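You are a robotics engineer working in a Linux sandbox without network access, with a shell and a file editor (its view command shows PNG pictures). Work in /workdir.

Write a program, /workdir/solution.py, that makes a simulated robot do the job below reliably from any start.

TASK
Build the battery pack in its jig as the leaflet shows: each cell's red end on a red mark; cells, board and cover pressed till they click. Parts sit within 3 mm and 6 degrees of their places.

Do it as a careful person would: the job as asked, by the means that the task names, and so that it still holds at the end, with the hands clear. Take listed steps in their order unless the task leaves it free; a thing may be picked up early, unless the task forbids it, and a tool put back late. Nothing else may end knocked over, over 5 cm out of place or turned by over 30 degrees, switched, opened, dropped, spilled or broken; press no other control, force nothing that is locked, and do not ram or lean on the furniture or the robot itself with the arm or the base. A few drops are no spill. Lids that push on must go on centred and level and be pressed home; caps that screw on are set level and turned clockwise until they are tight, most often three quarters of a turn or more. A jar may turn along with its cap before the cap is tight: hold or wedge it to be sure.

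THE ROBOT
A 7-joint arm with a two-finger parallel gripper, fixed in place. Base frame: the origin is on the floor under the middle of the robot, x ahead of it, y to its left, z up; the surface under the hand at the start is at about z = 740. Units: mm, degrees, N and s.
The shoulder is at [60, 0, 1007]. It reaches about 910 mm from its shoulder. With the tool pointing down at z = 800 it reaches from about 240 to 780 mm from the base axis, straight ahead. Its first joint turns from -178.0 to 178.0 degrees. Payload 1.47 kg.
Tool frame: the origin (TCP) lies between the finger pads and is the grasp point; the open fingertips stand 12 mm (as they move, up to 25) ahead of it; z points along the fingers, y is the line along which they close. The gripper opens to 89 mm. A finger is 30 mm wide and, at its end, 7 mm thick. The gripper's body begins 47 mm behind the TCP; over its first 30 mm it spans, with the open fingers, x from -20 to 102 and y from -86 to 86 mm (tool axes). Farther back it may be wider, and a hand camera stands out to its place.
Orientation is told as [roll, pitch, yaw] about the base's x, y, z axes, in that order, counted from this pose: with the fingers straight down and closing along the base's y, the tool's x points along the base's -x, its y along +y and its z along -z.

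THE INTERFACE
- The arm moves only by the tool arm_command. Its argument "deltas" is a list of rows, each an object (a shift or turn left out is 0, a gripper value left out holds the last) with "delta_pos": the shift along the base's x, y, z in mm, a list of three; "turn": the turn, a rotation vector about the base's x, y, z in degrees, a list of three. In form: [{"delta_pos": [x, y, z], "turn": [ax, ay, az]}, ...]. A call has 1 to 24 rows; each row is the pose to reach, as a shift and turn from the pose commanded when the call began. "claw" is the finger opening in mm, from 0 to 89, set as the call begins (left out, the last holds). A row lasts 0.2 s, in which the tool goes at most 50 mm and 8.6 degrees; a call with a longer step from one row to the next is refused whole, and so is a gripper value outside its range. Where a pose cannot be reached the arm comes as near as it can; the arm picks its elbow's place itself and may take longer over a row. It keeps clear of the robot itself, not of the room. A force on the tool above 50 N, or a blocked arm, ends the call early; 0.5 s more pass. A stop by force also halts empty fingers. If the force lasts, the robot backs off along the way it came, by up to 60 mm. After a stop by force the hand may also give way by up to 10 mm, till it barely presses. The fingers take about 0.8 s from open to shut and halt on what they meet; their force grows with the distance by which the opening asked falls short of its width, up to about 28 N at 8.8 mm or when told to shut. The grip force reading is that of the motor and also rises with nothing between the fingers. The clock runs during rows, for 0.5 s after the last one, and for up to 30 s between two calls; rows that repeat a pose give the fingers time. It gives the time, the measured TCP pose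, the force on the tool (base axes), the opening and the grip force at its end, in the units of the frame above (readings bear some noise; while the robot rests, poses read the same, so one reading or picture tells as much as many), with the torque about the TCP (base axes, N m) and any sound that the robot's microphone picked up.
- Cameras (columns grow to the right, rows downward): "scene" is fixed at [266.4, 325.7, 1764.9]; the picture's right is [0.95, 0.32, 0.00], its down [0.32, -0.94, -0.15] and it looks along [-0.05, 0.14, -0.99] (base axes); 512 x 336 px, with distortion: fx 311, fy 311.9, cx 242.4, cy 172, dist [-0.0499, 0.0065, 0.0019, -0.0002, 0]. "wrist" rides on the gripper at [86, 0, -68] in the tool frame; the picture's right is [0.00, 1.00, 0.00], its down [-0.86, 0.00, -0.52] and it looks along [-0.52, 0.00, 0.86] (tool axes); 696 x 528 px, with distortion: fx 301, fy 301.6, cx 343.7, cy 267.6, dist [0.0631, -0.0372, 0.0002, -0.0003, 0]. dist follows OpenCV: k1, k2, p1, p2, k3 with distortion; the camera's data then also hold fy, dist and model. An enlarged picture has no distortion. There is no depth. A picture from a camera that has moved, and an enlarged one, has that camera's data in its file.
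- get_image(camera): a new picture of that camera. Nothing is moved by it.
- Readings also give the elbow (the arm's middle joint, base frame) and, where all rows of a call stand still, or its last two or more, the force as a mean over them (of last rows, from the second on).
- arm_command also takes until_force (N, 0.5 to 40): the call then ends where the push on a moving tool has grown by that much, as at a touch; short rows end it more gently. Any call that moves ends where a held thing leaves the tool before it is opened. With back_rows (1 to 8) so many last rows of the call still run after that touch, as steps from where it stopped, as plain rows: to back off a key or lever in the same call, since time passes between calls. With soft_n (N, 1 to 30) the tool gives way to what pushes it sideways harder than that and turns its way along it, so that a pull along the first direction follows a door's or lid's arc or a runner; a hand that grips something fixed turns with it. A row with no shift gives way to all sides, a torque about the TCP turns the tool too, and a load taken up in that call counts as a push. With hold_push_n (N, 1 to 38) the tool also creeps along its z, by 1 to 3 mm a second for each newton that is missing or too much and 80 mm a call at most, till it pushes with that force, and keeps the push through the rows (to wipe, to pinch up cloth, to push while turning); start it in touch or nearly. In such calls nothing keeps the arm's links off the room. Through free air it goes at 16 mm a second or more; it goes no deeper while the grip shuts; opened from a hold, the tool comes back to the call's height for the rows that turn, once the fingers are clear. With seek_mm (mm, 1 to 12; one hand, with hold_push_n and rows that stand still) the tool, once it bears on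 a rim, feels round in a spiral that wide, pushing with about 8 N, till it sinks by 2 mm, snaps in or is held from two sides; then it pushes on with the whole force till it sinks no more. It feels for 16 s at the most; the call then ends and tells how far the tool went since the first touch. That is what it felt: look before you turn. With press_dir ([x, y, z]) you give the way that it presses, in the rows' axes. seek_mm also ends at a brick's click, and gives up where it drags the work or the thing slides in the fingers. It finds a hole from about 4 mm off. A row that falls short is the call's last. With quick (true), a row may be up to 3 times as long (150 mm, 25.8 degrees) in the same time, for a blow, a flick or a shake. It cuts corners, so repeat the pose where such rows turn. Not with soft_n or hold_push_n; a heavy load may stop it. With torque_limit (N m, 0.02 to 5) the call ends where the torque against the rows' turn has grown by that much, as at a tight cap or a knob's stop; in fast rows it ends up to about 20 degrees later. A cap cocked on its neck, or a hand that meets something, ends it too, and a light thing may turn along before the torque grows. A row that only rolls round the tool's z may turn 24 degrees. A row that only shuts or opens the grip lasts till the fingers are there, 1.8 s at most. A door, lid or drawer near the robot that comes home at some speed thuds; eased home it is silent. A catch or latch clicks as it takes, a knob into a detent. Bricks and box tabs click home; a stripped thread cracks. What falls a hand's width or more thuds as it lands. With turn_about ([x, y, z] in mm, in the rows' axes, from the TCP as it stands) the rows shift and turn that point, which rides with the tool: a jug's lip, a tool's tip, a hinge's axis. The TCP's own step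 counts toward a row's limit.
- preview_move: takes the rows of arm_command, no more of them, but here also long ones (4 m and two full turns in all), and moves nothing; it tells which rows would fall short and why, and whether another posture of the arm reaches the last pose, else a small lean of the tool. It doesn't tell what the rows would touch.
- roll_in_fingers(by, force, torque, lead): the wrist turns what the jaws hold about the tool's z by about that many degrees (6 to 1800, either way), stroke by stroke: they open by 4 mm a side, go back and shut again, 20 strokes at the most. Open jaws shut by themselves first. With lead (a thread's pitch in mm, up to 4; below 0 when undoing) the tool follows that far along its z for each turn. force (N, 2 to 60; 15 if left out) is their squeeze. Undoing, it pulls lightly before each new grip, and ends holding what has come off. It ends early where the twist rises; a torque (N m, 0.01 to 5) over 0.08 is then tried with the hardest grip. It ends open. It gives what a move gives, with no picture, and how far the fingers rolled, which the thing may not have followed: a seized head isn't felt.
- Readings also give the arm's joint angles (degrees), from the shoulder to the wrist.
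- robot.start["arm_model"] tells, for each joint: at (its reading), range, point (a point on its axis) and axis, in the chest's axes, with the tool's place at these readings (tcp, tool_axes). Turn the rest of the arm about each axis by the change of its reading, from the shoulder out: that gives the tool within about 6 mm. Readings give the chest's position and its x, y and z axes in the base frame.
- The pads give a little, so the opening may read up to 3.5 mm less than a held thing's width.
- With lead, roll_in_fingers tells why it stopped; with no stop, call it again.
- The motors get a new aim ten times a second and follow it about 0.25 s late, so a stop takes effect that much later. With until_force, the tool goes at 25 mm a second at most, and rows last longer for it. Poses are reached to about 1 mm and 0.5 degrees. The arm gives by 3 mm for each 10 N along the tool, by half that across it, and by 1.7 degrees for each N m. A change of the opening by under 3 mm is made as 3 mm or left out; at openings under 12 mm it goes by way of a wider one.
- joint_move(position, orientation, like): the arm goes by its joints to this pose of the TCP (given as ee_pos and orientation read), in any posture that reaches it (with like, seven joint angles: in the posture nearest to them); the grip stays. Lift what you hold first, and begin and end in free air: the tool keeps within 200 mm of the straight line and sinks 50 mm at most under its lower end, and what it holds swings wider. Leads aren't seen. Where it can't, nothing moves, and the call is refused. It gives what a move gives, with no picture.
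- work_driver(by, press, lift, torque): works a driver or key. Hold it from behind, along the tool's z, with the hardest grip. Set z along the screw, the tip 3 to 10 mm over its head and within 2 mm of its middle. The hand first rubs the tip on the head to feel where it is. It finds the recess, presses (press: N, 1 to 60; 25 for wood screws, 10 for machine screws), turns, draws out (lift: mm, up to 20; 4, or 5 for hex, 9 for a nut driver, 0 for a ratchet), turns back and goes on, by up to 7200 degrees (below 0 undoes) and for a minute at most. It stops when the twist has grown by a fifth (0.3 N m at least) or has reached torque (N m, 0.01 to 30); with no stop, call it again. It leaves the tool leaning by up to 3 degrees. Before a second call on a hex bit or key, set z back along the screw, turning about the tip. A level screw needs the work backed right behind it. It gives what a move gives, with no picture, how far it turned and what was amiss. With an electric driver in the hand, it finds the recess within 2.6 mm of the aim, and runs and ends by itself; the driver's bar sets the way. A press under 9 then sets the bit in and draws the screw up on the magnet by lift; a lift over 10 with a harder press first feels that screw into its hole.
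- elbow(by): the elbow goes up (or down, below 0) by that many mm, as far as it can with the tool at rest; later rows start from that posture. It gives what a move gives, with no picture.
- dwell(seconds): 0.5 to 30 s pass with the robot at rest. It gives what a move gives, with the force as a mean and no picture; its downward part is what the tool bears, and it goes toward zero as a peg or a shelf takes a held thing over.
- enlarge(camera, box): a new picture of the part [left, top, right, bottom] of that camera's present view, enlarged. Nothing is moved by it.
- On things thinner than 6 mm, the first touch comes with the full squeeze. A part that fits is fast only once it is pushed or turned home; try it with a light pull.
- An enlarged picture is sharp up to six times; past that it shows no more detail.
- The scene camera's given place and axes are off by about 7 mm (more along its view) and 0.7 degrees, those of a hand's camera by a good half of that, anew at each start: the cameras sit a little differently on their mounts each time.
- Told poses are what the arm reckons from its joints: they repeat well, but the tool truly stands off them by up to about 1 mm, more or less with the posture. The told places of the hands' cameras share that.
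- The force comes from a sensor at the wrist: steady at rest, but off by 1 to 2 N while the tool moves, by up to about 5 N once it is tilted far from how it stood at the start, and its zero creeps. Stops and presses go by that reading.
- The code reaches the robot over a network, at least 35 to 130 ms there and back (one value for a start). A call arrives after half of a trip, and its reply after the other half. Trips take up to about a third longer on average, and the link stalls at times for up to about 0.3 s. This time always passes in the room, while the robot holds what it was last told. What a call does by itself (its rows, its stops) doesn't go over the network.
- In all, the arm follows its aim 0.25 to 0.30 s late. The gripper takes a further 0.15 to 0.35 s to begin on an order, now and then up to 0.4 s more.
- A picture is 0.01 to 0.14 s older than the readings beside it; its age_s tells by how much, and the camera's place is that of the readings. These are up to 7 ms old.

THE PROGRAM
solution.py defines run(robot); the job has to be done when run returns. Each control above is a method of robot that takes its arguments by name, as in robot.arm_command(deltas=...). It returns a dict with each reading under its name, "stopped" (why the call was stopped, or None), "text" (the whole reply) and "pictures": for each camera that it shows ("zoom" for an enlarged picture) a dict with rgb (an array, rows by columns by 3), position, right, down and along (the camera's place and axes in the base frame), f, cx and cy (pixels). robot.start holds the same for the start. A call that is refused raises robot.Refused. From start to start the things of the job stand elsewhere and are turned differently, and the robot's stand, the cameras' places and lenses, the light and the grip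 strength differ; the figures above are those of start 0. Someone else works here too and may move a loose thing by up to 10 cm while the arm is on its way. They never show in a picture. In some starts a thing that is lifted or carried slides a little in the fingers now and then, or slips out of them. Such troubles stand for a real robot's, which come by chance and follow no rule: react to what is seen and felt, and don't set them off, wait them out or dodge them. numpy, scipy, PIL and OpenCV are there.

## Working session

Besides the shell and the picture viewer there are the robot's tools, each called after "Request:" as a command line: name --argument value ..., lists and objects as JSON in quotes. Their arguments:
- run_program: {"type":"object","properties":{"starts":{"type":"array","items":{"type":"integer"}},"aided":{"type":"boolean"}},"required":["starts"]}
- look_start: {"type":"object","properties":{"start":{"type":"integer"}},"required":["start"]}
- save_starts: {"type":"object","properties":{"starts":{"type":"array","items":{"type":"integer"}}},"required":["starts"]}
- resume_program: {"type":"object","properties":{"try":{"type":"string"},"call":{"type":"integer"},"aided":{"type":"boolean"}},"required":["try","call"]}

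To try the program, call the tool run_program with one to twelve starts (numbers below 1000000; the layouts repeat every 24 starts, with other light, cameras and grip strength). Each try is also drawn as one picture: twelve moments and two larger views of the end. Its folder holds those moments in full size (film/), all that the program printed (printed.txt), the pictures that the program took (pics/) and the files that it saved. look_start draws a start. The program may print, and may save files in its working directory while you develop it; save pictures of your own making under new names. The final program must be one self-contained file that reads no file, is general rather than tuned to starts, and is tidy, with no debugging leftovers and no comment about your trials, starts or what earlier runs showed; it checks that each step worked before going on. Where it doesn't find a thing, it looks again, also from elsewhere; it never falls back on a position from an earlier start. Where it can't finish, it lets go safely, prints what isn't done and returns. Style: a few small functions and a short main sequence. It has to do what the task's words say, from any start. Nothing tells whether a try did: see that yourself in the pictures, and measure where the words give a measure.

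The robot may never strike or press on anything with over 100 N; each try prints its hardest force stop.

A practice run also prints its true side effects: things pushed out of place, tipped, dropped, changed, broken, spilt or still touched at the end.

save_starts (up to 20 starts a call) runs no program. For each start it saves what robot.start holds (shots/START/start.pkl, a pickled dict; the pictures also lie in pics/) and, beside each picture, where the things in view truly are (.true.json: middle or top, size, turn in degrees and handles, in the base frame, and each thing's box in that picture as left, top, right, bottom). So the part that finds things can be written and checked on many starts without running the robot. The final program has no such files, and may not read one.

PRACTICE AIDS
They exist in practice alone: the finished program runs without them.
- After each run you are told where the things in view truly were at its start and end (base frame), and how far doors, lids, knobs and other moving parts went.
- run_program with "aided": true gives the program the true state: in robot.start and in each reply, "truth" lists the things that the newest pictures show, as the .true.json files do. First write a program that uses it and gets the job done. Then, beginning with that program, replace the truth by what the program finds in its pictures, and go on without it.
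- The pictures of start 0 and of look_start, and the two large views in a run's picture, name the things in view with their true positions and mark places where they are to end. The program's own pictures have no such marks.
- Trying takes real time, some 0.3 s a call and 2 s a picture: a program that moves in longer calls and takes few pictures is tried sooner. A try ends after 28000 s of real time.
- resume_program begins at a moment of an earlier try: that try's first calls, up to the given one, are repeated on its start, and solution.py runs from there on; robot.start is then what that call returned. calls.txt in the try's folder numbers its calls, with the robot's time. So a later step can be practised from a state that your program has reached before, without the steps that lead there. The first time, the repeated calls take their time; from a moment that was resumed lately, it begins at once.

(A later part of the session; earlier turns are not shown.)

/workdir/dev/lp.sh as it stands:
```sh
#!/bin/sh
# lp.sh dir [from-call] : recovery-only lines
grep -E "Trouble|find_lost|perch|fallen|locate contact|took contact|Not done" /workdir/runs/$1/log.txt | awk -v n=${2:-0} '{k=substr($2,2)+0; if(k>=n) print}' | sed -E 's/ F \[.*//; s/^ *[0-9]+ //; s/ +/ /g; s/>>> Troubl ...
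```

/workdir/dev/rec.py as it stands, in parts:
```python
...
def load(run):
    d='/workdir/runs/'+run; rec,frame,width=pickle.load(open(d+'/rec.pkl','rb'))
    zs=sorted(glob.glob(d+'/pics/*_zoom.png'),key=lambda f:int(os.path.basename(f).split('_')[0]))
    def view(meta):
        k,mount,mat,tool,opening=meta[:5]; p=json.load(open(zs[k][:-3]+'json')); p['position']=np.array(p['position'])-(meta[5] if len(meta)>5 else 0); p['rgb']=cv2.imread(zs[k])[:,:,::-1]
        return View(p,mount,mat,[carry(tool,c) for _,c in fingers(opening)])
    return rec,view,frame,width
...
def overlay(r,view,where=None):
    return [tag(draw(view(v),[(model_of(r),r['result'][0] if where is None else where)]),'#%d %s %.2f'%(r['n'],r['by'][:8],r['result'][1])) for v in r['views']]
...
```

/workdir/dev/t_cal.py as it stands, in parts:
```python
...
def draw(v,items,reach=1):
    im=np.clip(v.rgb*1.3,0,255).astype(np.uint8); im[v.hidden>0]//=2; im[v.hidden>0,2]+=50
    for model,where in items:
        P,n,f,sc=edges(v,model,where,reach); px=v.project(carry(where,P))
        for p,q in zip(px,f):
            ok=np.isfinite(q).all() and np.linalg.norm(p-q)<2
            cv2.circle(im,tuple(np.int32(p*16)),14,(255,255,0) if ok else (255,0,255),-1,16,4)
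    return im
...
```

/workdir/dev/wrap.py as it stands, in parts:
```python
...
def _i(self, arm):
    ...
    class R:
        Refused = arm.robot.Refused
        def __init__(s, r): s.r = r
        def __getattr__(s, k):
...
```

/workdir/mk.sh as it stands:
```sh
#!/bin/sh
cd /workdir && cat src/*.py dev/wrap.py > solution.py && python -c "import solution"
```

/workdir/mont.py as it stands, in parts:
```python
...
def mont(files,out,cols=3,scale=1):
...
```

Request:
run_program --starts '[4,13,22,3,10,16]'

```text
start 4: the program crashed; ended at 244 s after 195 calls; force stops 0; side effects: bp plate0 is still touched; picture: runs/053_start4/film.png
truly, at the start (base frame, mm): battery jig middle [46.0, 586.0, 749.0], turned -14.0 degrees; battery shell middle [35.0, 424.0, 756.0], turned 0.0 degrees; contact plate middle [363.0, 644.0, 753.0], turned -22.0 degrees; contact plate middle [402.0, 629.0, 753.0], turned -22.0 degrees; contact plate middle [441.0, 614.0, 753.0], turned -22.0 degrees; contact plate middle [481.0, 598.0, 753.0], turned -22.0 degrees; protection board middle [370.0, 518.0, 753.0], turned -47.0 degrees; battery cover middle [35.0, 336.0, 751.0], turned 0.0 degrees; lithium cell middle [173.0, 358.0, 749.0], turned 97.0 degrees; lithium cell middle [478.0, 316.0, 749.0], turned 151.0 degrees; lithium cell middle [318.0, 367.0, 753.0], turned 92.0 degrees; lithium cell middle [475.0, 389.0, 749.0], turned 177.0 degrees; lithium cell middle [255.0, 432.0, 753.0], turned 0.0 degrees; lithium cell middle [282.0, 306.0, 753.0], turned -176.0 degrees; shell tray middle [35.0, 380.0, 743.0], turned 0.0 degrees; cell tray middle [305.0, 380.0, 747.0], turned 0.0 degrees
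truly, at the end (base frame, mm): battery jig middle [46.0, 586.0, 749.0], turned -13.0 degrees; battery shell middle [46.0, 586.0, 764.0], turned -14.0 degrees; contact plate middle [219.0, 445.0, 1068.0], turned -79.0 degrees; contact plate middle [402.0, 628.0, 753.0], turned -21.0 degrees; contact plate middle [441.0, 613.0, 753.0], turned -21.0 degrees; contact plate middle [480.0, 598.0, 753.0], turned -21.0 degrees; protection board middle [370.0, 517.0, 753.0], turned -47.0 degrees; battery cover middle [35.0, 336.0, 751.0], turned 0.0 degrees; lithium cell middle [173.0, 358.0, 749.0], turned 97.0 degrees; lithium cell middle [478.0, 316.0, 749.0], turned 151.0 degrees; lithium cell middle [318.0, 367.0, 753.0], turned 92.0 degrees; lithium cell middle [475.0, 389.0, 749.0], turned 177.0 degrees; lithium cell middle [255.0, 432.0, 753.0], turned 0.0 degrees; lithium cell middle [282.0, 306.0, 753.0], turned -176.0 degrees; cell tray middle [305.0, 380.0, 747.0], turned 0.0 degrees; shell tray middle [35.0, 380.0, 743.0], turned 0.0 degrees
truly, parts that move: print key slides from 0 (shut) to 2 (open) mm: -0 at the start, -0 to -0 on the way, -0 at the end
EST DROP at 0.29
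Trouble: the contact plate is not where it was seen
Traceback (most recent call last):
  File "solution.py", line 190, in unwind
    self.swing(goal, plain)
    ~~~~~~~~~~^^^^^^^^^^^^^
  File "solution.py", line 181, in swing
    self.reading = self.robot.joint_move(position=goal[:3, 3].tolist(), orientation=angles.tolist(),
                   ~~~~~~~~~~~~~~~~~~~~~^^^^^^^^^^^^^^^^^^^^^^^^^^^^^^^^^^^^^^^^^^^^^^^^^^^^^^^^^^^^
  File "solution.py", line 1321, in g
    out = f(**kw)
Refused: it found no way there; nothing moved

During handling of the above exception, another exception occurred:

Traceback (most recent call last):
  File "solution.py", line 1364, in run
    try: _run(robot)
         ~~~~^^^^^^^
  File "solution.py", line 1287, in run
    build(bench, model, seat)
    ~~~~~^^^^^^^^^^^^^^^^^^^^
  File "solution.py", line 1243, in build
    fetch(bench, model, candidates(bench, model, failed), seat, failed)
                        ~~~~~~~~~~^^^^^^^^^^^^^^^^^^^^^^
  File "solution.py", line 1229, in candidates
    return finder(bench, failed) if finder else bench.poses(model)
           ~~~~~~^^^^^^^^^^^^^^^
  File "solution.py", line 1124, in next_plate
    return [(stand_up(bench, found @ end, failed) if abs(found[2, 0]) < 0.9 else found @ end @ TOPPLED) @ face]
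             ~~~~~~~~^^^^^^^^^^^^^^^^^^^^^^^^^^^^
  File "solution.py", line 1105, in stand_up
    bench.straighten()
    ~~~~~~~~~~~~~~~~^^
  File "solution.py", line 1334, in g
    r = f(*a, **k); after(r, *a, **k); return r
  File "solution.py", line 733, in straighten
    arm.unwind(high)
    ~~~~~~~~~~^^^^^^
  File "solution.py", line 193, in unwind
    self.swing(self.tool_at(joints), joints)
               ~~~~~~~~~~~~^^^^^^^^
  File "solution.py", line 171, in tool_at
    model = self.robot.start["arm_model"]
            ~~~~~~~~~~~~~~~~^^^^^^^^^^^^^
TypeError: 'function' object is not subscriptable

start 13: the program crashed; ended at 513 s after 406 calls; force stops 0; side effects: bp plate0 is still touched; picture: runs/053_start13/film.png
truly, at the start (base frame, mm): battery jig middle [495.0, -10.0, 749.0], turned -90.0 degrees; battery shell middle [378.0, 73.0, 756.0], turned -85.0 degrees; contact plate middle [554.0, -192.0, 753.0], turned -90.0 degrees; contact plate middle [554.0, -234.0, 753.0], turned -90.0 degrees; contact plate middle [554.0, -276.0, 753.0], turned -90.0 degrees; contact plate middle [554.0, -318.0, 753.0], turned -90.0 degrees; protection board middle [357.0, -365.0, 746.0], turned -175.0 degrees; battery cover middle [290.0, 66.0, 751.0], turned -85.0 degrees; lithium cell middle [472.0, -393.0, 749.0], turned 112.0 degrees; lithium cell middle [312.0, -269.0, 753.0], turned 112.0 degrees; lithium cell middle [334.0, -147.0, 753.0], turned 92.0 degrees; lithium cell middle [250.0, -347.0, 749.0], turned 107.0 degrees; lithium cell middle [528.0, -392.0, 749.0], turned -111.0 degrees; lithium cell middle [389.0, -245.0, 753.0], turned 92.0 degrees; plate tray middle [522.0, -255.0, 746.0], turned -90.0 degrees;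 cell tray middle [336.0, -197.0, 747.0], turned -88.0 degrees
truly, at the end (base frame, mm): battery jig middle [495.0, -10.0, 749.0], turned -90.0 degrees; battery shell middle [495.0, -10.0, 764.0], turned -90.0 degrees; contact plate middle [352.0, -108.0, 1066.0], turned -174.0 degrees; protection board middle [357.0, -365.0, 746.0], turned -175.0 degrees; battery cover middle [290.0, 66.0, 751.0], turned -85.0 degrees; lithium cell middle [472.0, -393.0, 749.0], turned 112.0 degrees; lithium cell middle [312.0, -269.0, 753.0], turned 112.0 degrees; lithium cell middle [334.0, -147.0, 753.0], turned 92.0 degrees; lithium cell middle [250.0, -347.0, 749.0], turned 107.0 degrees; lithium cell middle [528.0, -392.0, 749.0], turned -111.0 degrees; cell tray middle [336.0, -197.0, 747.0], turned -88.0 degrees; shell tray middle [334.0, 69.0, 743.0], turned -85.0 degrees; plate tray middle [522.0, -255.0, 746.0], turned -90.0 degrees; battery leaflet middle [738.0, -146.0, 873.0], turned -99.0 degrees
truly, parts that move: print key slides from 0 (shut) to 2 (open) mm: -0 at the start, -0 to -0 on the way, -0 at the end
 fallen plate
Trouble: the fingers met something at the fallen plate
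Traceback (most recent call last):
  File "solution.py", line 190, in unwind
    self.swing(goal, plain)
    ~~~~~~~~~~^^^^^^^^^^^^^
  File "solution.py", line 181, in swing
    self.reading = self.robot.joint_move(position=goal[:3, 3].tolist(), orientation=angles.tolist(),
                   ~~~~~~~~~~~~~~~~~~~~~^^^^^^^^^^^^^^^^^^^^^^^^^^^^^^^^^^^^^^^^^^^^^^^^^^^^^^^^^^^^
  File "solution.py", line 1321, in g
    out = f(**kw)
Refused: it found no way there; nothing moved

During handling of the above exception, another exception occurred:

Traceback (most recent call last):
  File "solution.py", line 1364, in run
    try: _run(robot)
         ~~~~^^^^^^^
  File "solution.py", line 1287, in run
    build(bench, model, seat)
    ~~~~~^^^^^^^^^^^^^^^^^^^^
  File "solution.py", line 1243, in build
    fetch(bench, model, candidates(bench, model, failed), seat, failed)
                        ~~~~~~~~~~^^^^^^^^^^^^^^^^^^^^^^
  File "solution.py", line 1229, in candidates
    return finder(bench, failed) if finder else bench.poses(model)
           ~~~~~~^^^^^^^^^^^^^^^
  File "solution.py", line 1124, in next_plate
    return [(stand_up(bench, found @ end, failed) if abs(found[2, 0]) < 0.9 else found @ end @ TOPPLED) @ face]
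             ~~~~~~~~^^^^^^^^^^^^^^^^^^^^^^^^^^^^
  File "solution.py", line 1105, in stand_up
    bench.straighten()
    ~~~~~~~~~~~~~~~~^^
  File "solution.py", line 1334, in g
    r = f(*a, **k); after(r, *a, **k); return r
  File "solution.py", line 733, in straighten
    arm.unwind(high)
    ~~~~~~~~~~^^^^^^
  File "solution.py", line 193, in unwind
    self.swing(self.tool_at(joints), joints)
               ~~~~~~~~~~~~^^^^^^^^
  File "solution.py", line 171, in tool_at
    model = self.robot.start["arm_model"]
            ~~~~~~~~~~~~~~~~^^^^^^^^^^^^^
TypeError: 'function' object is not subscriptable

start 22: the program ran to its end; ended at 1729 s after 1489 calls; force stops 0; side effects: none; picture: runs/053_start22/film.png
truly, at the start (base frame, mm): battery jig middle [508.0, -62.0, 749.0], turned 92.0 degrees; battery shell middle [377.0, 27.0, 756.0], turned -88.0 degrees; contact plate middle [565.0, -239.0, 753.0], turned -88.0 degrees; contact plate middle [566.0, -281.0, 753.0], turned -88.0 degrees; contact plate middle [568.0, -323.0, 753.0], turned -88.0 degrees; contact plate middle [569.0, -365.0, 753.0], turned -88.0 degrees; protection board middle [493.0, -305.0, 758.0], turned -88.0 degrees; battery cover middle [289.0, 25.0, 751.0], turned -88.0 degrees; lithium cell middle [280.0, -206.0, 753.0], turned -87.0 degrees; lithium cell middle [356.0, -417.0, 749.0], turned 20.0 degrees; lithium cell middle [593.0, -148.0, 749.0], turned -92.0 degrees; lithium cell middle [306.0, -301.0, 753.0], turned -14.0 degrees; lithium cell middle [384.0, -200.0, 753.0], turned -87.0 degrees; lithium cell middle [384.0, -388.0, 749.0], turned -180.0 degrees; cell tray middle [335.0, -253.0, 747.0], turned -87.0 degrees; plate tray middle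 [535.0, -303.0, 746.0], turned -88.0 degrees
truly, at the end (base frame, mm): battery jig middle [508.0, -62.0, 749.0], turned 92.0 degrees; battery shell middle [508.0, -62.0, 764.0], turned -88.0 degrees; contact plate middle [505.0, 15.0, 780.0], turned -59.0 degrees; contact plate middle [566.0, -281.0, 753.0], turned -88.0 degrees; contact plate middle [568.0, -323.0, 753.0], turned -88.0 degrees; protection board middle [493.0, -305.0, 758.0], turned -88.0 degrees; battery cover middle [289.0, 25.0, 751.0], turned -88.0 degrees; lithium cell middle [280.0, -206.0, 753.0], turned -87.0 degrees; lithium cell middle [356.0, -417.0, 749.0], turned 20.0 degrees; lithium cell middle [593.0, -148.0, 749.0], turned -92.0 degrees; lithium cell middle [384.0, -200.0, 753.0], turned -87.0 degrees; plate tray middle [535.0, -303.0, 746.0], turned -88.0 degrees; battery leaflet middle [772.0, -137.0, 873.0], turned -97.0 degrees; cell tray middle [335.0, -253.0, 747.0], turned -87.0 degrees; shell tray middle [333.0, 26.0, 743.0], turned -88.0 degrees
truly, parts that move: print key slides from 0 (shut) to 2 (open) mm: -0 at the start, -0 to -0 on the way, -0 at the end
Trouble: TEST DROP at 1.00
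Trouble: the contact plate is not where it was seen
Trouble: the contact plate is not where it was seen
Trouble: the contact plate is not where it was seen
Trouble: the contact plate is not where it was seen
Trouble: the contact plate is not where it was seen
Trouble: the contact plate is not where it was seen
Trouble: no fallen plate is in sight and in reach
Trouble: the contact plate is not where it was seen
Not done: contact plate, contact plate, contact plate, contact plate

start 3: the program crashed; ended at 749 s after 577 calls; force stops 0; side effects: bp plate2 is still touched; picture: runs/053_start3/film.png
truly, at the start (base frame, mm): battery jig middle [5.0, 625.0, 749.0], turned 159.0 degrees; battery shell middle [-15.0, 474.0, 756.0], turned 0.0 degrees; contact plate middle [251.0, 660.0, 753.0], turned -4.0 degrees; contact plate middle [292.0, 658.0, 753.0], turned -4.0 degrees; protection board middle [435.0, 608.0, 746.0], turned 101.0 degrees; battery cover middle [-15.0, 386.0, 751.0], turned 0.0 degrees; lithium cell middle [428.0, 376.0, 749.0], turned -120.0 degrees; lithium cell middle [425.0, 435.0, 749.0], turned -127.0 degrees; lithium cell middle [205.0, 430.0, 753.0], turned 180.0 degrees; lithium cell middle [305.0, 430.0, 753.0], turned 0.0 degrees; lithium cell middle [128.0, 470.0, 749.0], turned -96.0 degrees; lithium cell middle [305.0, 482.0, 753.0], turned 180.0 degrees; shell tray middle [-15.0, 430.0, 743.0], turned 0.0 degrees; cell tray middle [255.0, 430.0, 747.0], turned 0.0 degrees
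truly, at the end (base frame, mm): battery jig middle [5.0, 625.0, 749.0], turned 159.0 degrees; battery shell middle [5.0, 625.0, 764.0], turned -21.0 degrees; contact plate middle [-91.0, 662.0, 763.0], turned -21.0 degrees; contact plate middle [-27.0, 638.0, 763.0], turned -21.0 degrees; contact plate middle [171.0, 502.0, 1067.0], turned -91.0 degrees; contact plate middle [377.0, 652.0, 753.0], turned -4.0 degrees; protection board middle [435.0, 608.0, 746.0], turned 101.0 degrees; battery cover middle [-15.0, 386.0, 751.0], turned 0.0 degrees; lithium cell middle [428.0, 376.0, 749.0], turned -120.0 degrees; lithium cell middle [425.0, 435.0, 749.0], turned -127.0 degrees; lithium cell middle [205.0, 430.0, 753.0], turned 180.0 degrees; lithium cell middle [305.0, 430.0, 753.0], turned 0.0 degrees; lithium cell middle [128.0, 470.0, 749.0], turned -96.0 degrees; lithium cell middle [305.0, 482.0, 753.0], turned 180.0 degrees; cell tray middle [255.0, 430.0, 747.0], turned 0.0 degrees; shell tray middle [-15.0, 430.0, 743.0], turned 0.0 degrees
truly, parts that move: print key slides from 0 (shut) to 2 (open) mm: -0 at the start, -0 to -0 on the way, -0 at the end
EST DROP at 0.65
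Trouble: the contact plate is not where it was seen
Traceback (most recent call last):
  File "solution.py", line 190, in unwind
    self.swing(goal, plain)
    ~~~~~~~~~~^^^^^^^^^^^^^
  File "solution.py", line 181, in swing
    self.reading = self.robot.joint_move(position=goal[:3, 3].tolist(), orientation=angles.tolist(),
                   ~~~~~~~~~~~~~~~~~~~~~^^^^^^^^^^^^^^^^^^^^^^^^^^^^^^^^^^^^^^^^^^^^^^^^^^^^^^^^^^^^
  File "solution.py", line 1321, in g
    out = f(**kw)
Refused: it found no way there; nothing moved

During handling of the above exception, another exception occurred:

Traceback (most recent call last):
  File "solution.py", line 1364, in run
    try: _run(robot)
         ~~~~^^^^^^^
  File "solution.py", line 1287, in run
    build(bench, model, seat)
    ~~~~~^^^^^^^^^^^^^^^^^^^^
  File "solution.py", line 1243, in build
    fetch(bench, model, candidates(bench, model, failed), seat, failed)
                        ~~~~~~~~~~^^^^^^^^^^^^^^^^^^^^^^
  File "solution.py", line 1229, in candidates
    return finder(bench, failed) if finder else bench.poses(model)
           ~~~~~~^^^^^^^^^^^^^^^
  File "solution.py", line 1124, in next_plate
    return [(stand_up(bench, found @ end, failed) if abs(found[2, 0]) < 0.9 else found @ end @ TOPPLED) @ face]
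             ~~~~~~~~^^^^^^^^^^^^^^^^^^^^^^^^^^^^
  File "solution.py", line 1105, in stand_up
    bench.straighten()
    ~~~~~~~~~~~~~~~~^^
  File "solution.py", line 1334, in g
    r = f(*a, **k); after(r, *a, **k); return r
  File "solution.py", line 733, in straighten
    arm.unwind(high)
    ~~~~~~~~~~^^^^^^
  File "solution.py", line 193, in unwind
    self.swing(self.tool_at(joints), joints)
               ~~~~~~~~~~~~^^^^^^^^
  File "solution.py", line 171, in tool_at
    model = self.robot.start["arm_model"]
            ~~~~~~~~~~~~~~~~^^^^^^^^^^^^^
TypeError: 'function' object is not subscriptable

start 10: the program ran to its end; ended at 1145 s after 857 calls; force stops 1, the hardest at 50 N; side effects: none; picture: runs/053_start10/film.png
truly, at the start (base frame, mm): battery jig middle [556.0, -129.0, 749.0], turned -78.0 degrees; battery shell middle [359.0, -66.0, 756.0], turned -89.0 degrees; contact plate middle [552.0, -341.0, 753.0], turned -91.0 degrees; contact plate middle [551.0, -383.0, 753.0], turned -91.0 degrees; contact plate middle [551.0, -425.0, 753.0], turned -91.0 degrees; contact plate middle [550.0, -467.0, 753.0], turned -91.0 degrees; protection board middle [636.0, -441.0, 746.0], turned -85.0 degrees; battery cover middle [271.0, -67.0, 751.0], turned -89.0 degrees; lithium cell middle [318.0, -408.0, 753.0], turned -178.0 degrees; lithium cell middle [320.0, -481.0, 749.0], turned -172.0 degrees; lithium cell middle [397.0, -526.0, 749.0], turned 171.0 degrees; lithium cell middle [484.0, -540.0, 749.0], turned 112.0 degrees; lithium cell middle [318.0, -286.0, 753.0], turned -51.0 degrees; lithium cell middle [386.0, -395.0, 753.0], turned 91.0 degrees; cell tray middle [334.0, -346.0, 747.0], turned -89.0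 degrees
truly, at the end (base frame, mm): battery jig middle [556.0, -129.0, 749.0], turned -78.0 degrees; battery shell middle [556.0, -129.0, 764.0], turned -78.0 degrees; contact plate middle [563.0, -163.0, 763.0], turned -78.0 degrees; contact plate middle [577.0, -230.0, 763.0], turned -78.0 degrees; protection board middle [636.0, -441.0, 746.0], turned -85.0 degrees; battery cover middle [272.0, -67.0, 751.0], turned -89.0 degrees; lithium cell middle [318.0, -408.0, 753.0], turned -178.0 degrees; lithium cell middle [320.0, -481.0, 749.0], turned -172.0 degrees; lithium cell middle [397.0, -526.0, 749.0], turned 171.0 degrees; lithium cell middle [484.0, -540.0, 749.0], turned 112.0 degrees; lithium cell middle [318.0, -286.0, 753.0], turned -51.0 degrees; lithium cell middle [386.0, -395.0, 753.0], turned 91.0 degrees; battery leaflet middle [784.0, -208.0, 873.0], turned -97.0 degrees; plate tray middle [519.0, -403.0, 746.0], turned -91.0 degrees; cell tray middle [334.0, -346.0, 747.0], turned -89.0 degrees; shell tray middle [316.0, -67.0, 743.0], turned -89.0 degrees
truly, parts that move: print key slides from 0 (shut) to 2 (open) mm: -0 at the start, -0 to -0 on the way, -0 at the end
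Trouble: TEST DROP at 1.00
Trouble: the contact plate is not where it was seen
Trouble: TEST DROP at 0.33
Trouble: the contact plate is not where it was seen
Trouble: a move was stopped: stopped in row 2: the force on the tool passed its limit at 50 N (the readings are from after the stop); the commanded pose is now the measured one
Trouble: a move was stopped: stopped in row 1: the held thing left the tool; the commanded pose is now the measured one
Trouble: the fingers did not shut on the fallen plate
Trouble: a move was stopped: stopped in row 8: the held thing left the tool; the commanded pose is now the measured one
Trouble: TEST DROP at 0.08
Trouble: the contact plate is not where it was seen
The battery pack is built.

start 16: the program crashed; ended at 518 s after 412 calls; force stops 0; side effects: bp plate0 is still touched; picture: runs/053_start16/film.png
truly, at the start (base frame, mm): battery jig middle [113.0, 601.0, 749.0], turned -165.0 degrees; battery shell middle [30.0, 442.0, 756.0], turned 1.0 degrees; contact plate middle [292.0, 604.0, 753.0], turned 0.0 degrees; contact plate middle [334.0, 604.0, 753.0], turned 0.0 degrees; contact plate middle [376.0, 604.0, 753.0], turned 0.0 degrees; contact plate middle [418.0, 604.0, 753.0], turned 0.0 degrees; protection board middle [415.0, 509.0, 756.0], turned -22.0 degrees; battery cover middle [32.0, 354.0, 751.0], turned 1.0 degrees; lithium cell middle [355.0, 364.0, 753.0], turned 74.0 degrees; lithium cell middle [168.0, 408.0, 749.0], turned 87.0 degrees; lithium cell middle [465.0, 339.0, 749.0], turned -22.0 degrees; lithium cell middle [486.0, 425.0, 749.0], turned 66.0 degrees; lithium cell middle [255.0, 432.0, 753.0], turned 0.0 degrees; lithium cell middle [355.0, 432.0, 753.0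], turned 180.0 degrees; cell tray middle [305.0, 380.0, 747.0], turned 0.0 degrees; shell tray middle [31.0, 398.0, 743.0], turned 1.0 degrees
truly, at the end (base frame, mm): battery jig middle [113.0, 601.0, 749.0], turned -165.0 degrees; battery shell middle [113.0, 601.0, 764.0], turned 15.0 degrees; contact plate middle [197.0, 437.0, 1066.0], turned -74.0 degrees; contact plate middle [334.0, 604.0, 753.0], turned 0.0 degrees; contact plate middle [376.0, 604.0, 753.0], turned 0.0 degrees; contact plate middle [418.0, 604.0, 753.0], turned 0.0 degrees; protection board middle [415.0, 509.0, 756.0], turned -21.0 degrees; battery cover middle [32.0, 354.0, 751.0], turned 1.0 degrees; lithium cell middle [355.0, 364.0, 753.0], turned 74.0 degrees; lithium cell middle [168.0, 408.0, 749.0], turned 87.0 degrees; lithium cell middle [465.0, 339.0, 749.0], turned -22.0 degrees; lithium cell middle [486.0, 425.0, 749.0], turned 66.0 degrees; lithium cell middle [255.0, 432.0, 753.0], turned 0.0 degrees; lithium cell middle [355.0, 432.0, 753.0], turned 180.0 degrees; cell tray middle [305.0, 380.0, 747.0], turned 0.0 degrees; shell tray middle [31.0, 398.0, 743.0], turned 1.0 degrees
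truly, parts that move: print key slides from 0 (shut) to 2 (open) mm: -0 at the start, -0 to -0 on the way, -0 at the end
here it was seen
Trouble: the contact plate is not where it was seen
Traceback (most recent call last):
  File "solution.py", line 190, in unwind
    self.swing(goal, plain)
    ~~~~~~~~~~^^^^^^^^^^^^^
  File "solution.py", line 181, in swing
    self.reading = self.robot.joint_move(position=goal[:3, 3].tolist(), orientation=angles.tolist(),
                   ~~~~~~~~~~~~~~~~~~~~~^^^^^^^^^^^^^^^^^^^^^^^^^^^^^^^^^^^^^^^^^^^^^^^^^^^^^^^^^^^^
  File "solution.py", line 1321, in g
    out = f(**kw)
Refused: it found no way there; nothing moved

During handling of the above exception, another exception occurred:

Traceback (most recent call last):
  File "solution.py", line 1364, in run
    try: _run(robot)
         ~~~~^^^^^^^
  File "solution.py", line 1287, in run
    build(bench, model, seat)
    ~~~~~^^^^^^^^^^^^^^^^^^^^
  File "solution.py", line 1243, in build
    fetch(bench, model, candidates(bench, model, failed), seat, failed)
                        ~~~~~~~~~~^^^^^^^^^^^^^^^^^^^^^^
  File "solution.py", line 1229, in candidates
    return finder(bench, failed) if finder else bench.poses(model)
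           ~~~~~~^^^^^^^^^^^^^^^
  File "solution.py", line 1124, in next_plate
    return [(stand_up(bench, found @ end, failed) if abs(found[2, 0]) < 0.9 else found @ end @ TOPPLED) @ face]
             ~~~~~~~~^^^^^^^^^^^^^^^^^^^^^^^^^^^^
  File "solution.py", line 1105, in stand_up
    bench.straighten()
    ~~~~~~~~~~~~~~~~^^
  File "solution.py", line 1334, in g
    r = f(*a, **k); after(r, *a, **k); return r
  File "solution.py", line 733, in straighten
    arm.unwind(high)
    ~~~~~~~~~~^^^^^^
  File "solution.py", line 193, in unwind
    self.swing(self.tool_at(joints), joints)
               ~~~~~~~~~~~~^^^^^^^^
  File "solution.py", line 171, in tool_at
    model = self.robot.start["arm_model"]
            ~~~~~~~~~~~~~~~~^^^^^^^^^^^^^
TypeError: 'function' object is not subscriptable
```

```bash
cd /workdir; sed -i 's/def __init__(s, r): s.r = r$/def __init__(s, r): s.r = r; s.start = r.start/' dev/wrap.py; dev/lp.sh 053_start22 60 20; echo; grep -B14 -A3 "passed its limit" runs/053_start10/log.txt | cut -c1-230 | head -24; echo; dev/lp.sh 053_start13 60 24;  dev/lp.sh 053_start16 60 14
```

```text
#73 locate P share 0.99 [-263.4 363. 4.3 0. -0.4 2. ]
#76 took P w 51.1 cost 0.0 direct [ 0. 0. 30.3 0. 0. 0. ] room 59 stretch 483
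#81 !! TEST DROP at 1.00
#110 locate P share 0.00 [-263.8 364.1 4.2 0. -0. 1.9]
#110 !! the P is not where it was seen
#309 find_lost None
#315 locate P share 0.00 [-263.3 364.6 4.2 0. 0. 1.9]
#315 !! the P is not where it was seen
#539 find_lost None
#546 locate P share 0.00 [-262.3 364.8 4.1 0. 0. 1.9]
#546 !! the P is not where it was seen
#741 find_lost None
#748 locate P share 0.00 [-263.7 364. 4.2 0. -0. 1.9]
#748 !! the P is not where it was seen
#948 find_lost None
#954 locate P share 0.00 [-263.3 364.3 4.2 0. 0. 1.9]
#954 !! the P is not where it was seen
#1172 find_lost None
#1179 locate P share 0.00 [-262.4 365. 4. 0. 0. 1.9]
#1179 !! the P is not where it was seen

  358 #286   inspect play [-0.18, -0.1, -0.03] share 0.92 J[-22, 15, 8, 116, -2, 49, -25] el -8
  362 #291   NOREACH [-492.8  343.9   99.3    0.     0.    12.3] J[-8, 15, -3, 121, 1, 44, 66] el 4
  368 #293   straighten J[-37, -14, -2, 113, 0, 81, -39] el -2
  372 #296 sits False contact plate share 0.00 [ 0.  0.  0.  0.  0. -0.]
  406 #330   find_lost (array([-324.7,  368.7,   11.8,   -2.9,   26.4,   98. ]), [0.01, 0.45, 0.89])
  415 #332   straighten J[-36, -14, -2, 113, -1, 81, -39] el -4
  415 #333   perch [-477.1  303.4   11.8    0.     0.   -77.7]
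  421 #339   locate fallen plate share 0.87 [-324.7  368.7   11.7   -2.7   26.5   97.9] moved [-0.1 -0.  -0.1  0.  -0.2 -0. ]
  427 #341   touch True tool-goal [ 0.5 -2.2  3.7] z 774.1 F [-0.1 -0.8  1.2]
  428 #342   took fallen plate w 17.2 cost 6.0 STAGE [  0.   0.  24.   0.   0. -90.] dev [0.3 0.  1.4] room 51 stretch 579 F [ 0.1 -0.3  0.7] J[-39, 50, 5, 76, 17, 73, -141] el -8
  439 #347   touch True tool-goal [ 0.7 -0.2  1.9] z 769.2 F [ 0.1 -0.4  0.4]
  448 #356   locate fallen plate share 0.75 [-523.6  153.1    3.9    0.    -0.     0.5] moved [ 0.2  0.   0.  -0.  -0.  -0.3]
  453 #358   touch True tool-goal [ 0.7 -0.2  2.1] z 764.4 F [ 0.  -0.4  1.1]
  454 #359   took fallen plate w 51.2 cost 0.9 direct [ 6.   0.  21.3  0.   0.   0. ] dev [0.7 0.  1.6] room 59 stretch 230 F [-0.8 -1.9  5. ] J[2, -4, -16, 162, -3, 22, -102] el -7
  454 #360    HEARD/STOP None stopped in row 2: the force on the tool passed its limit at 50 N (the readings are from after the stop); the commanded pose is now the measured one [-0.3  0.1  6.1] [1.6, -4.8, -16.0, 162.3, -2.8, 22.
  455 #360 >>> Trouble: a move was stopped: stopped in row 2: the force on the tool passed its limit at 50 N (the readings are from after the stop); the commanded pose is now the measured one
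  455 #361    HEARD/STOP None stopped in row 1: the held thing left the tool; the commanded pose is now the measured one [-0.1 -0.9  2. ] [1.5, -5.2, -15.9, 162.4, -3.2, 22.6, -101.9]
  456 #361 >>> Trouble: a move was stopped: stopped in row 1: the held thing left the tool; the commanded pose is now the measured one
  462 #364   straighten J[-37, -14, -2, 113, -1, 81, -39] el -2

#79 locate P share 0.96 [-250.1 350.6 4.2 0. 0.8 0.1]
#82 took P w 51.1 cost 0.0 direct [ 0. 0. 30.3 0. 0. 0. ] room 41 stretch 456
#87 !! TEST DROP at 0.31
#117 locate P share 0.00 [-250.1 351.4 4.2 0. -0. 0.2]
#117 !! the P is not where it was seen
#156 find_lost (([-398. , 379.6, 1.4, -0.2, 4.5, 1.6]), [-0.08, -0.0, 1.0])
#165 perch [-554. 108.2 19. -0. 0.1 94.8]
#174 locate F share 0.69 [-397.4 379.8 -0.1 0. -0. -177.9]
#176 !! the fingers met something at the F
#219 find_lost (([-397.8, 379.6, 1.1, -0. , 5.3, 1.6]), [-0.09, 0.0, 1.0])
#228 perch [-397.9 95.6 18.9 -0. 0. 4.8]
#237 locate F share 0.63 [-397.4 379.6 -0.1 0. 0. -178.5]
#239 !! the fingers met something at the F
#280 find_lost (([-397.8, 379.5, 0.9, -0.7, 5.4, 1.4]), [-0.09, -0.01, 1.0])
#289 perch [-398. 95.6 18.9 -0. 0.1 4.8]
#298 locate F share 0.67 [-397.6 379.7 -0.1 0. -0. -178.4]
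#306 !! the fingers met something at the F
#347 find_lost (([-398. , 379.5, 1.1, -0.2, 4.4, 1.5]), [-0.08, -0.0, 1.0])
#356 perch [-554. 108.2 19. -0. 0.1 94.7]
#365 locate F share 0.68 [-397.6 379.7 -0.1 0. -0. -178.4]
#372 took F w 17.2 cost 9.0 STAGE [ 0. 3.7 27.6 -20. 0. 90. ] room 40 stretch 369
#386 locate F share 0.58 [-514.9 173.7 3.9 0. -0. -174.6]
#389 took F w 51.1 cost 2.4 direct [ 6. 0. 21.3 0. 0. 0. ] room 59 stretch 253
#403 took F w 51.1 cost 12.6 direct [22.4 0. 14.2 0. 66. 0. ] room 19 stretch 487
#73 locate P share 0.99 [-248.8 357.7 4.3 0. 0.7 -0.1]
#76 took P w 51.3 cost 0.0 direct [ 0. 0. 30.3 0. 0. 0. ] room 57 stretch 571
#81 !! TEST DROP at 1.00
#110 locate P share 0.00 [-248.7 357.7 4.2 0. -0. 0.1]
#110 !! the P is not where it was seen
#338 find_lost None
#346 locate P share 0.00 [-248.1 357.6 4.1 0. 0. 0.1]
#346 !! the P is not where it was seen
#385 find_lost (([-532.3, 342.8, 25.1, -2.5, 6.8, 23.2]), [-0.13, 0.01, 0.99])
#388 perch [-469.3 298.7 11.9 0. 0. -74.9]
#394 locate F share 0.71 [-531.9 343.1 24.4 -4.7 5.4 21.8]
#397 took F w 51.3 cost 0.9 direct [ 6. 0. 21.3 0. 0. 0. ] room 57 stretch 539
#409 took F w 51.3 cost 12.6 direct [22.4 0. 14.2 0. 66. 0. ] room 12 stretch 318
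```

```bash
cd /workdir; ./mk.sh; cd dev; python - <<'EOF'
from rec import *
ims=[]
rec,view,frame,width=load('053_start22')
r=[r for r in rec if r['by']=='sits'][1:3]
for x in r: ims.append(tag(draw(view(x['views'][0]),[]),'22 #%d'%x['n']))
rec,view,frame,width=load('053_start13')
for n in (174,): 
    x=[r for r in rec if r['n']==n and r['name']=='fallen plate'][-1]; o=overlay(x,view); ims+=[o[0],o[-1]]
rec,view,frame,width=load('053_start16')
r=[r for r in rec if r['by']=='sits'][1:3]
for x in r: ims.append(tag(draw(view(x['views'][0]),[]),'16 #%d'%x['n']))
mont(ims,'/workdir/pics/a.png',3,.7)
EOF
grep -E "#17[4-6] |#23[7-9] |#30[0-6] " ../runs/053_start13/log.txt | cut -c1-200;  grep -E "#3[0-9][0-9] survey|#35[0-9] " ../runs/053_start10/log.txt | cut -c1-330
```

```text
  196 #174   locate fallen plate share 0.69 [-397.4  379.8   -0.1    0.    -0.  -177.9] moved [-0.7 -0.2 -1.5 -0.   4.5  0.5]
  201 #176   touch True tool-goal [ 0.4 -0.1  6.6] z 764.8 F [ 0.3 -0.2  1.1]
  201 #176 >>> Trouble: the fingers met something at the fallen plate
  274 #237   locate fallen plate share 0.63 [-397.4  379.6   -0.1    0.     0.  -178.5] moved [-0.5 -0.  -1.1  0.1  5.3 -0.1]
  279 #239   touch True tool-goal [-0.2  0.1  6.7] z 765.0 F [ 0.2 -0.2  1.2]
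  279 #239 >>> Trouble: the fingers met something at the fallen plate
  357 #300   NOREACH [-397.6  379.7  121.3    0.    -0.     1.6] J[-17, 21, 11, 113, 2, 48, 81] el -16
  362 #302   straighten J[-18, -29, -1, 125, 0, 83, -18] el -2
  370 #306   touch True tool-goal [ 0.5 -0.3  6.5] z 764.8 F [-0.3 -0.1  1. ]
  370 #306 >>> Trouble: the fingers met something at the fallen plate
  448 #356   locate fallen plate share 0.75 [-523.6  153.1    3.9    0.    -0.     0.5] moved [ 0.2  0.   0.  -0.  -0.  -0.3]
  453 #358   touch True tool-goal [ 0.7 -0.2  2.1] z 764.4 F [ 0.  -0.4  1.1]
  454 #359   took fallen plate w 51.2 cost 0.9 direct [ 6.   0.  21.3  0.   0.   0. ] dev [0.7 0.  1.6] room 59 stretch 230 F [-0.8 -1.9  5. ] J[2, -4, -16, 162, -3, 22, -102] el -7
  466 #372 survey jig [-459  351   12   12] | shell tray [-522  109    0    1] | cell tray [-243  128    0    1] | plate tray [-185  314    0   -1] | cell [-303  113   12   39] | cell [ -48  279    9 -158] | cell [-180  112   12  -85] | cell [-192  181   12 -178] | cell [-107  115    9  -79] | cell [ -65  193   12 -100] | board 
```

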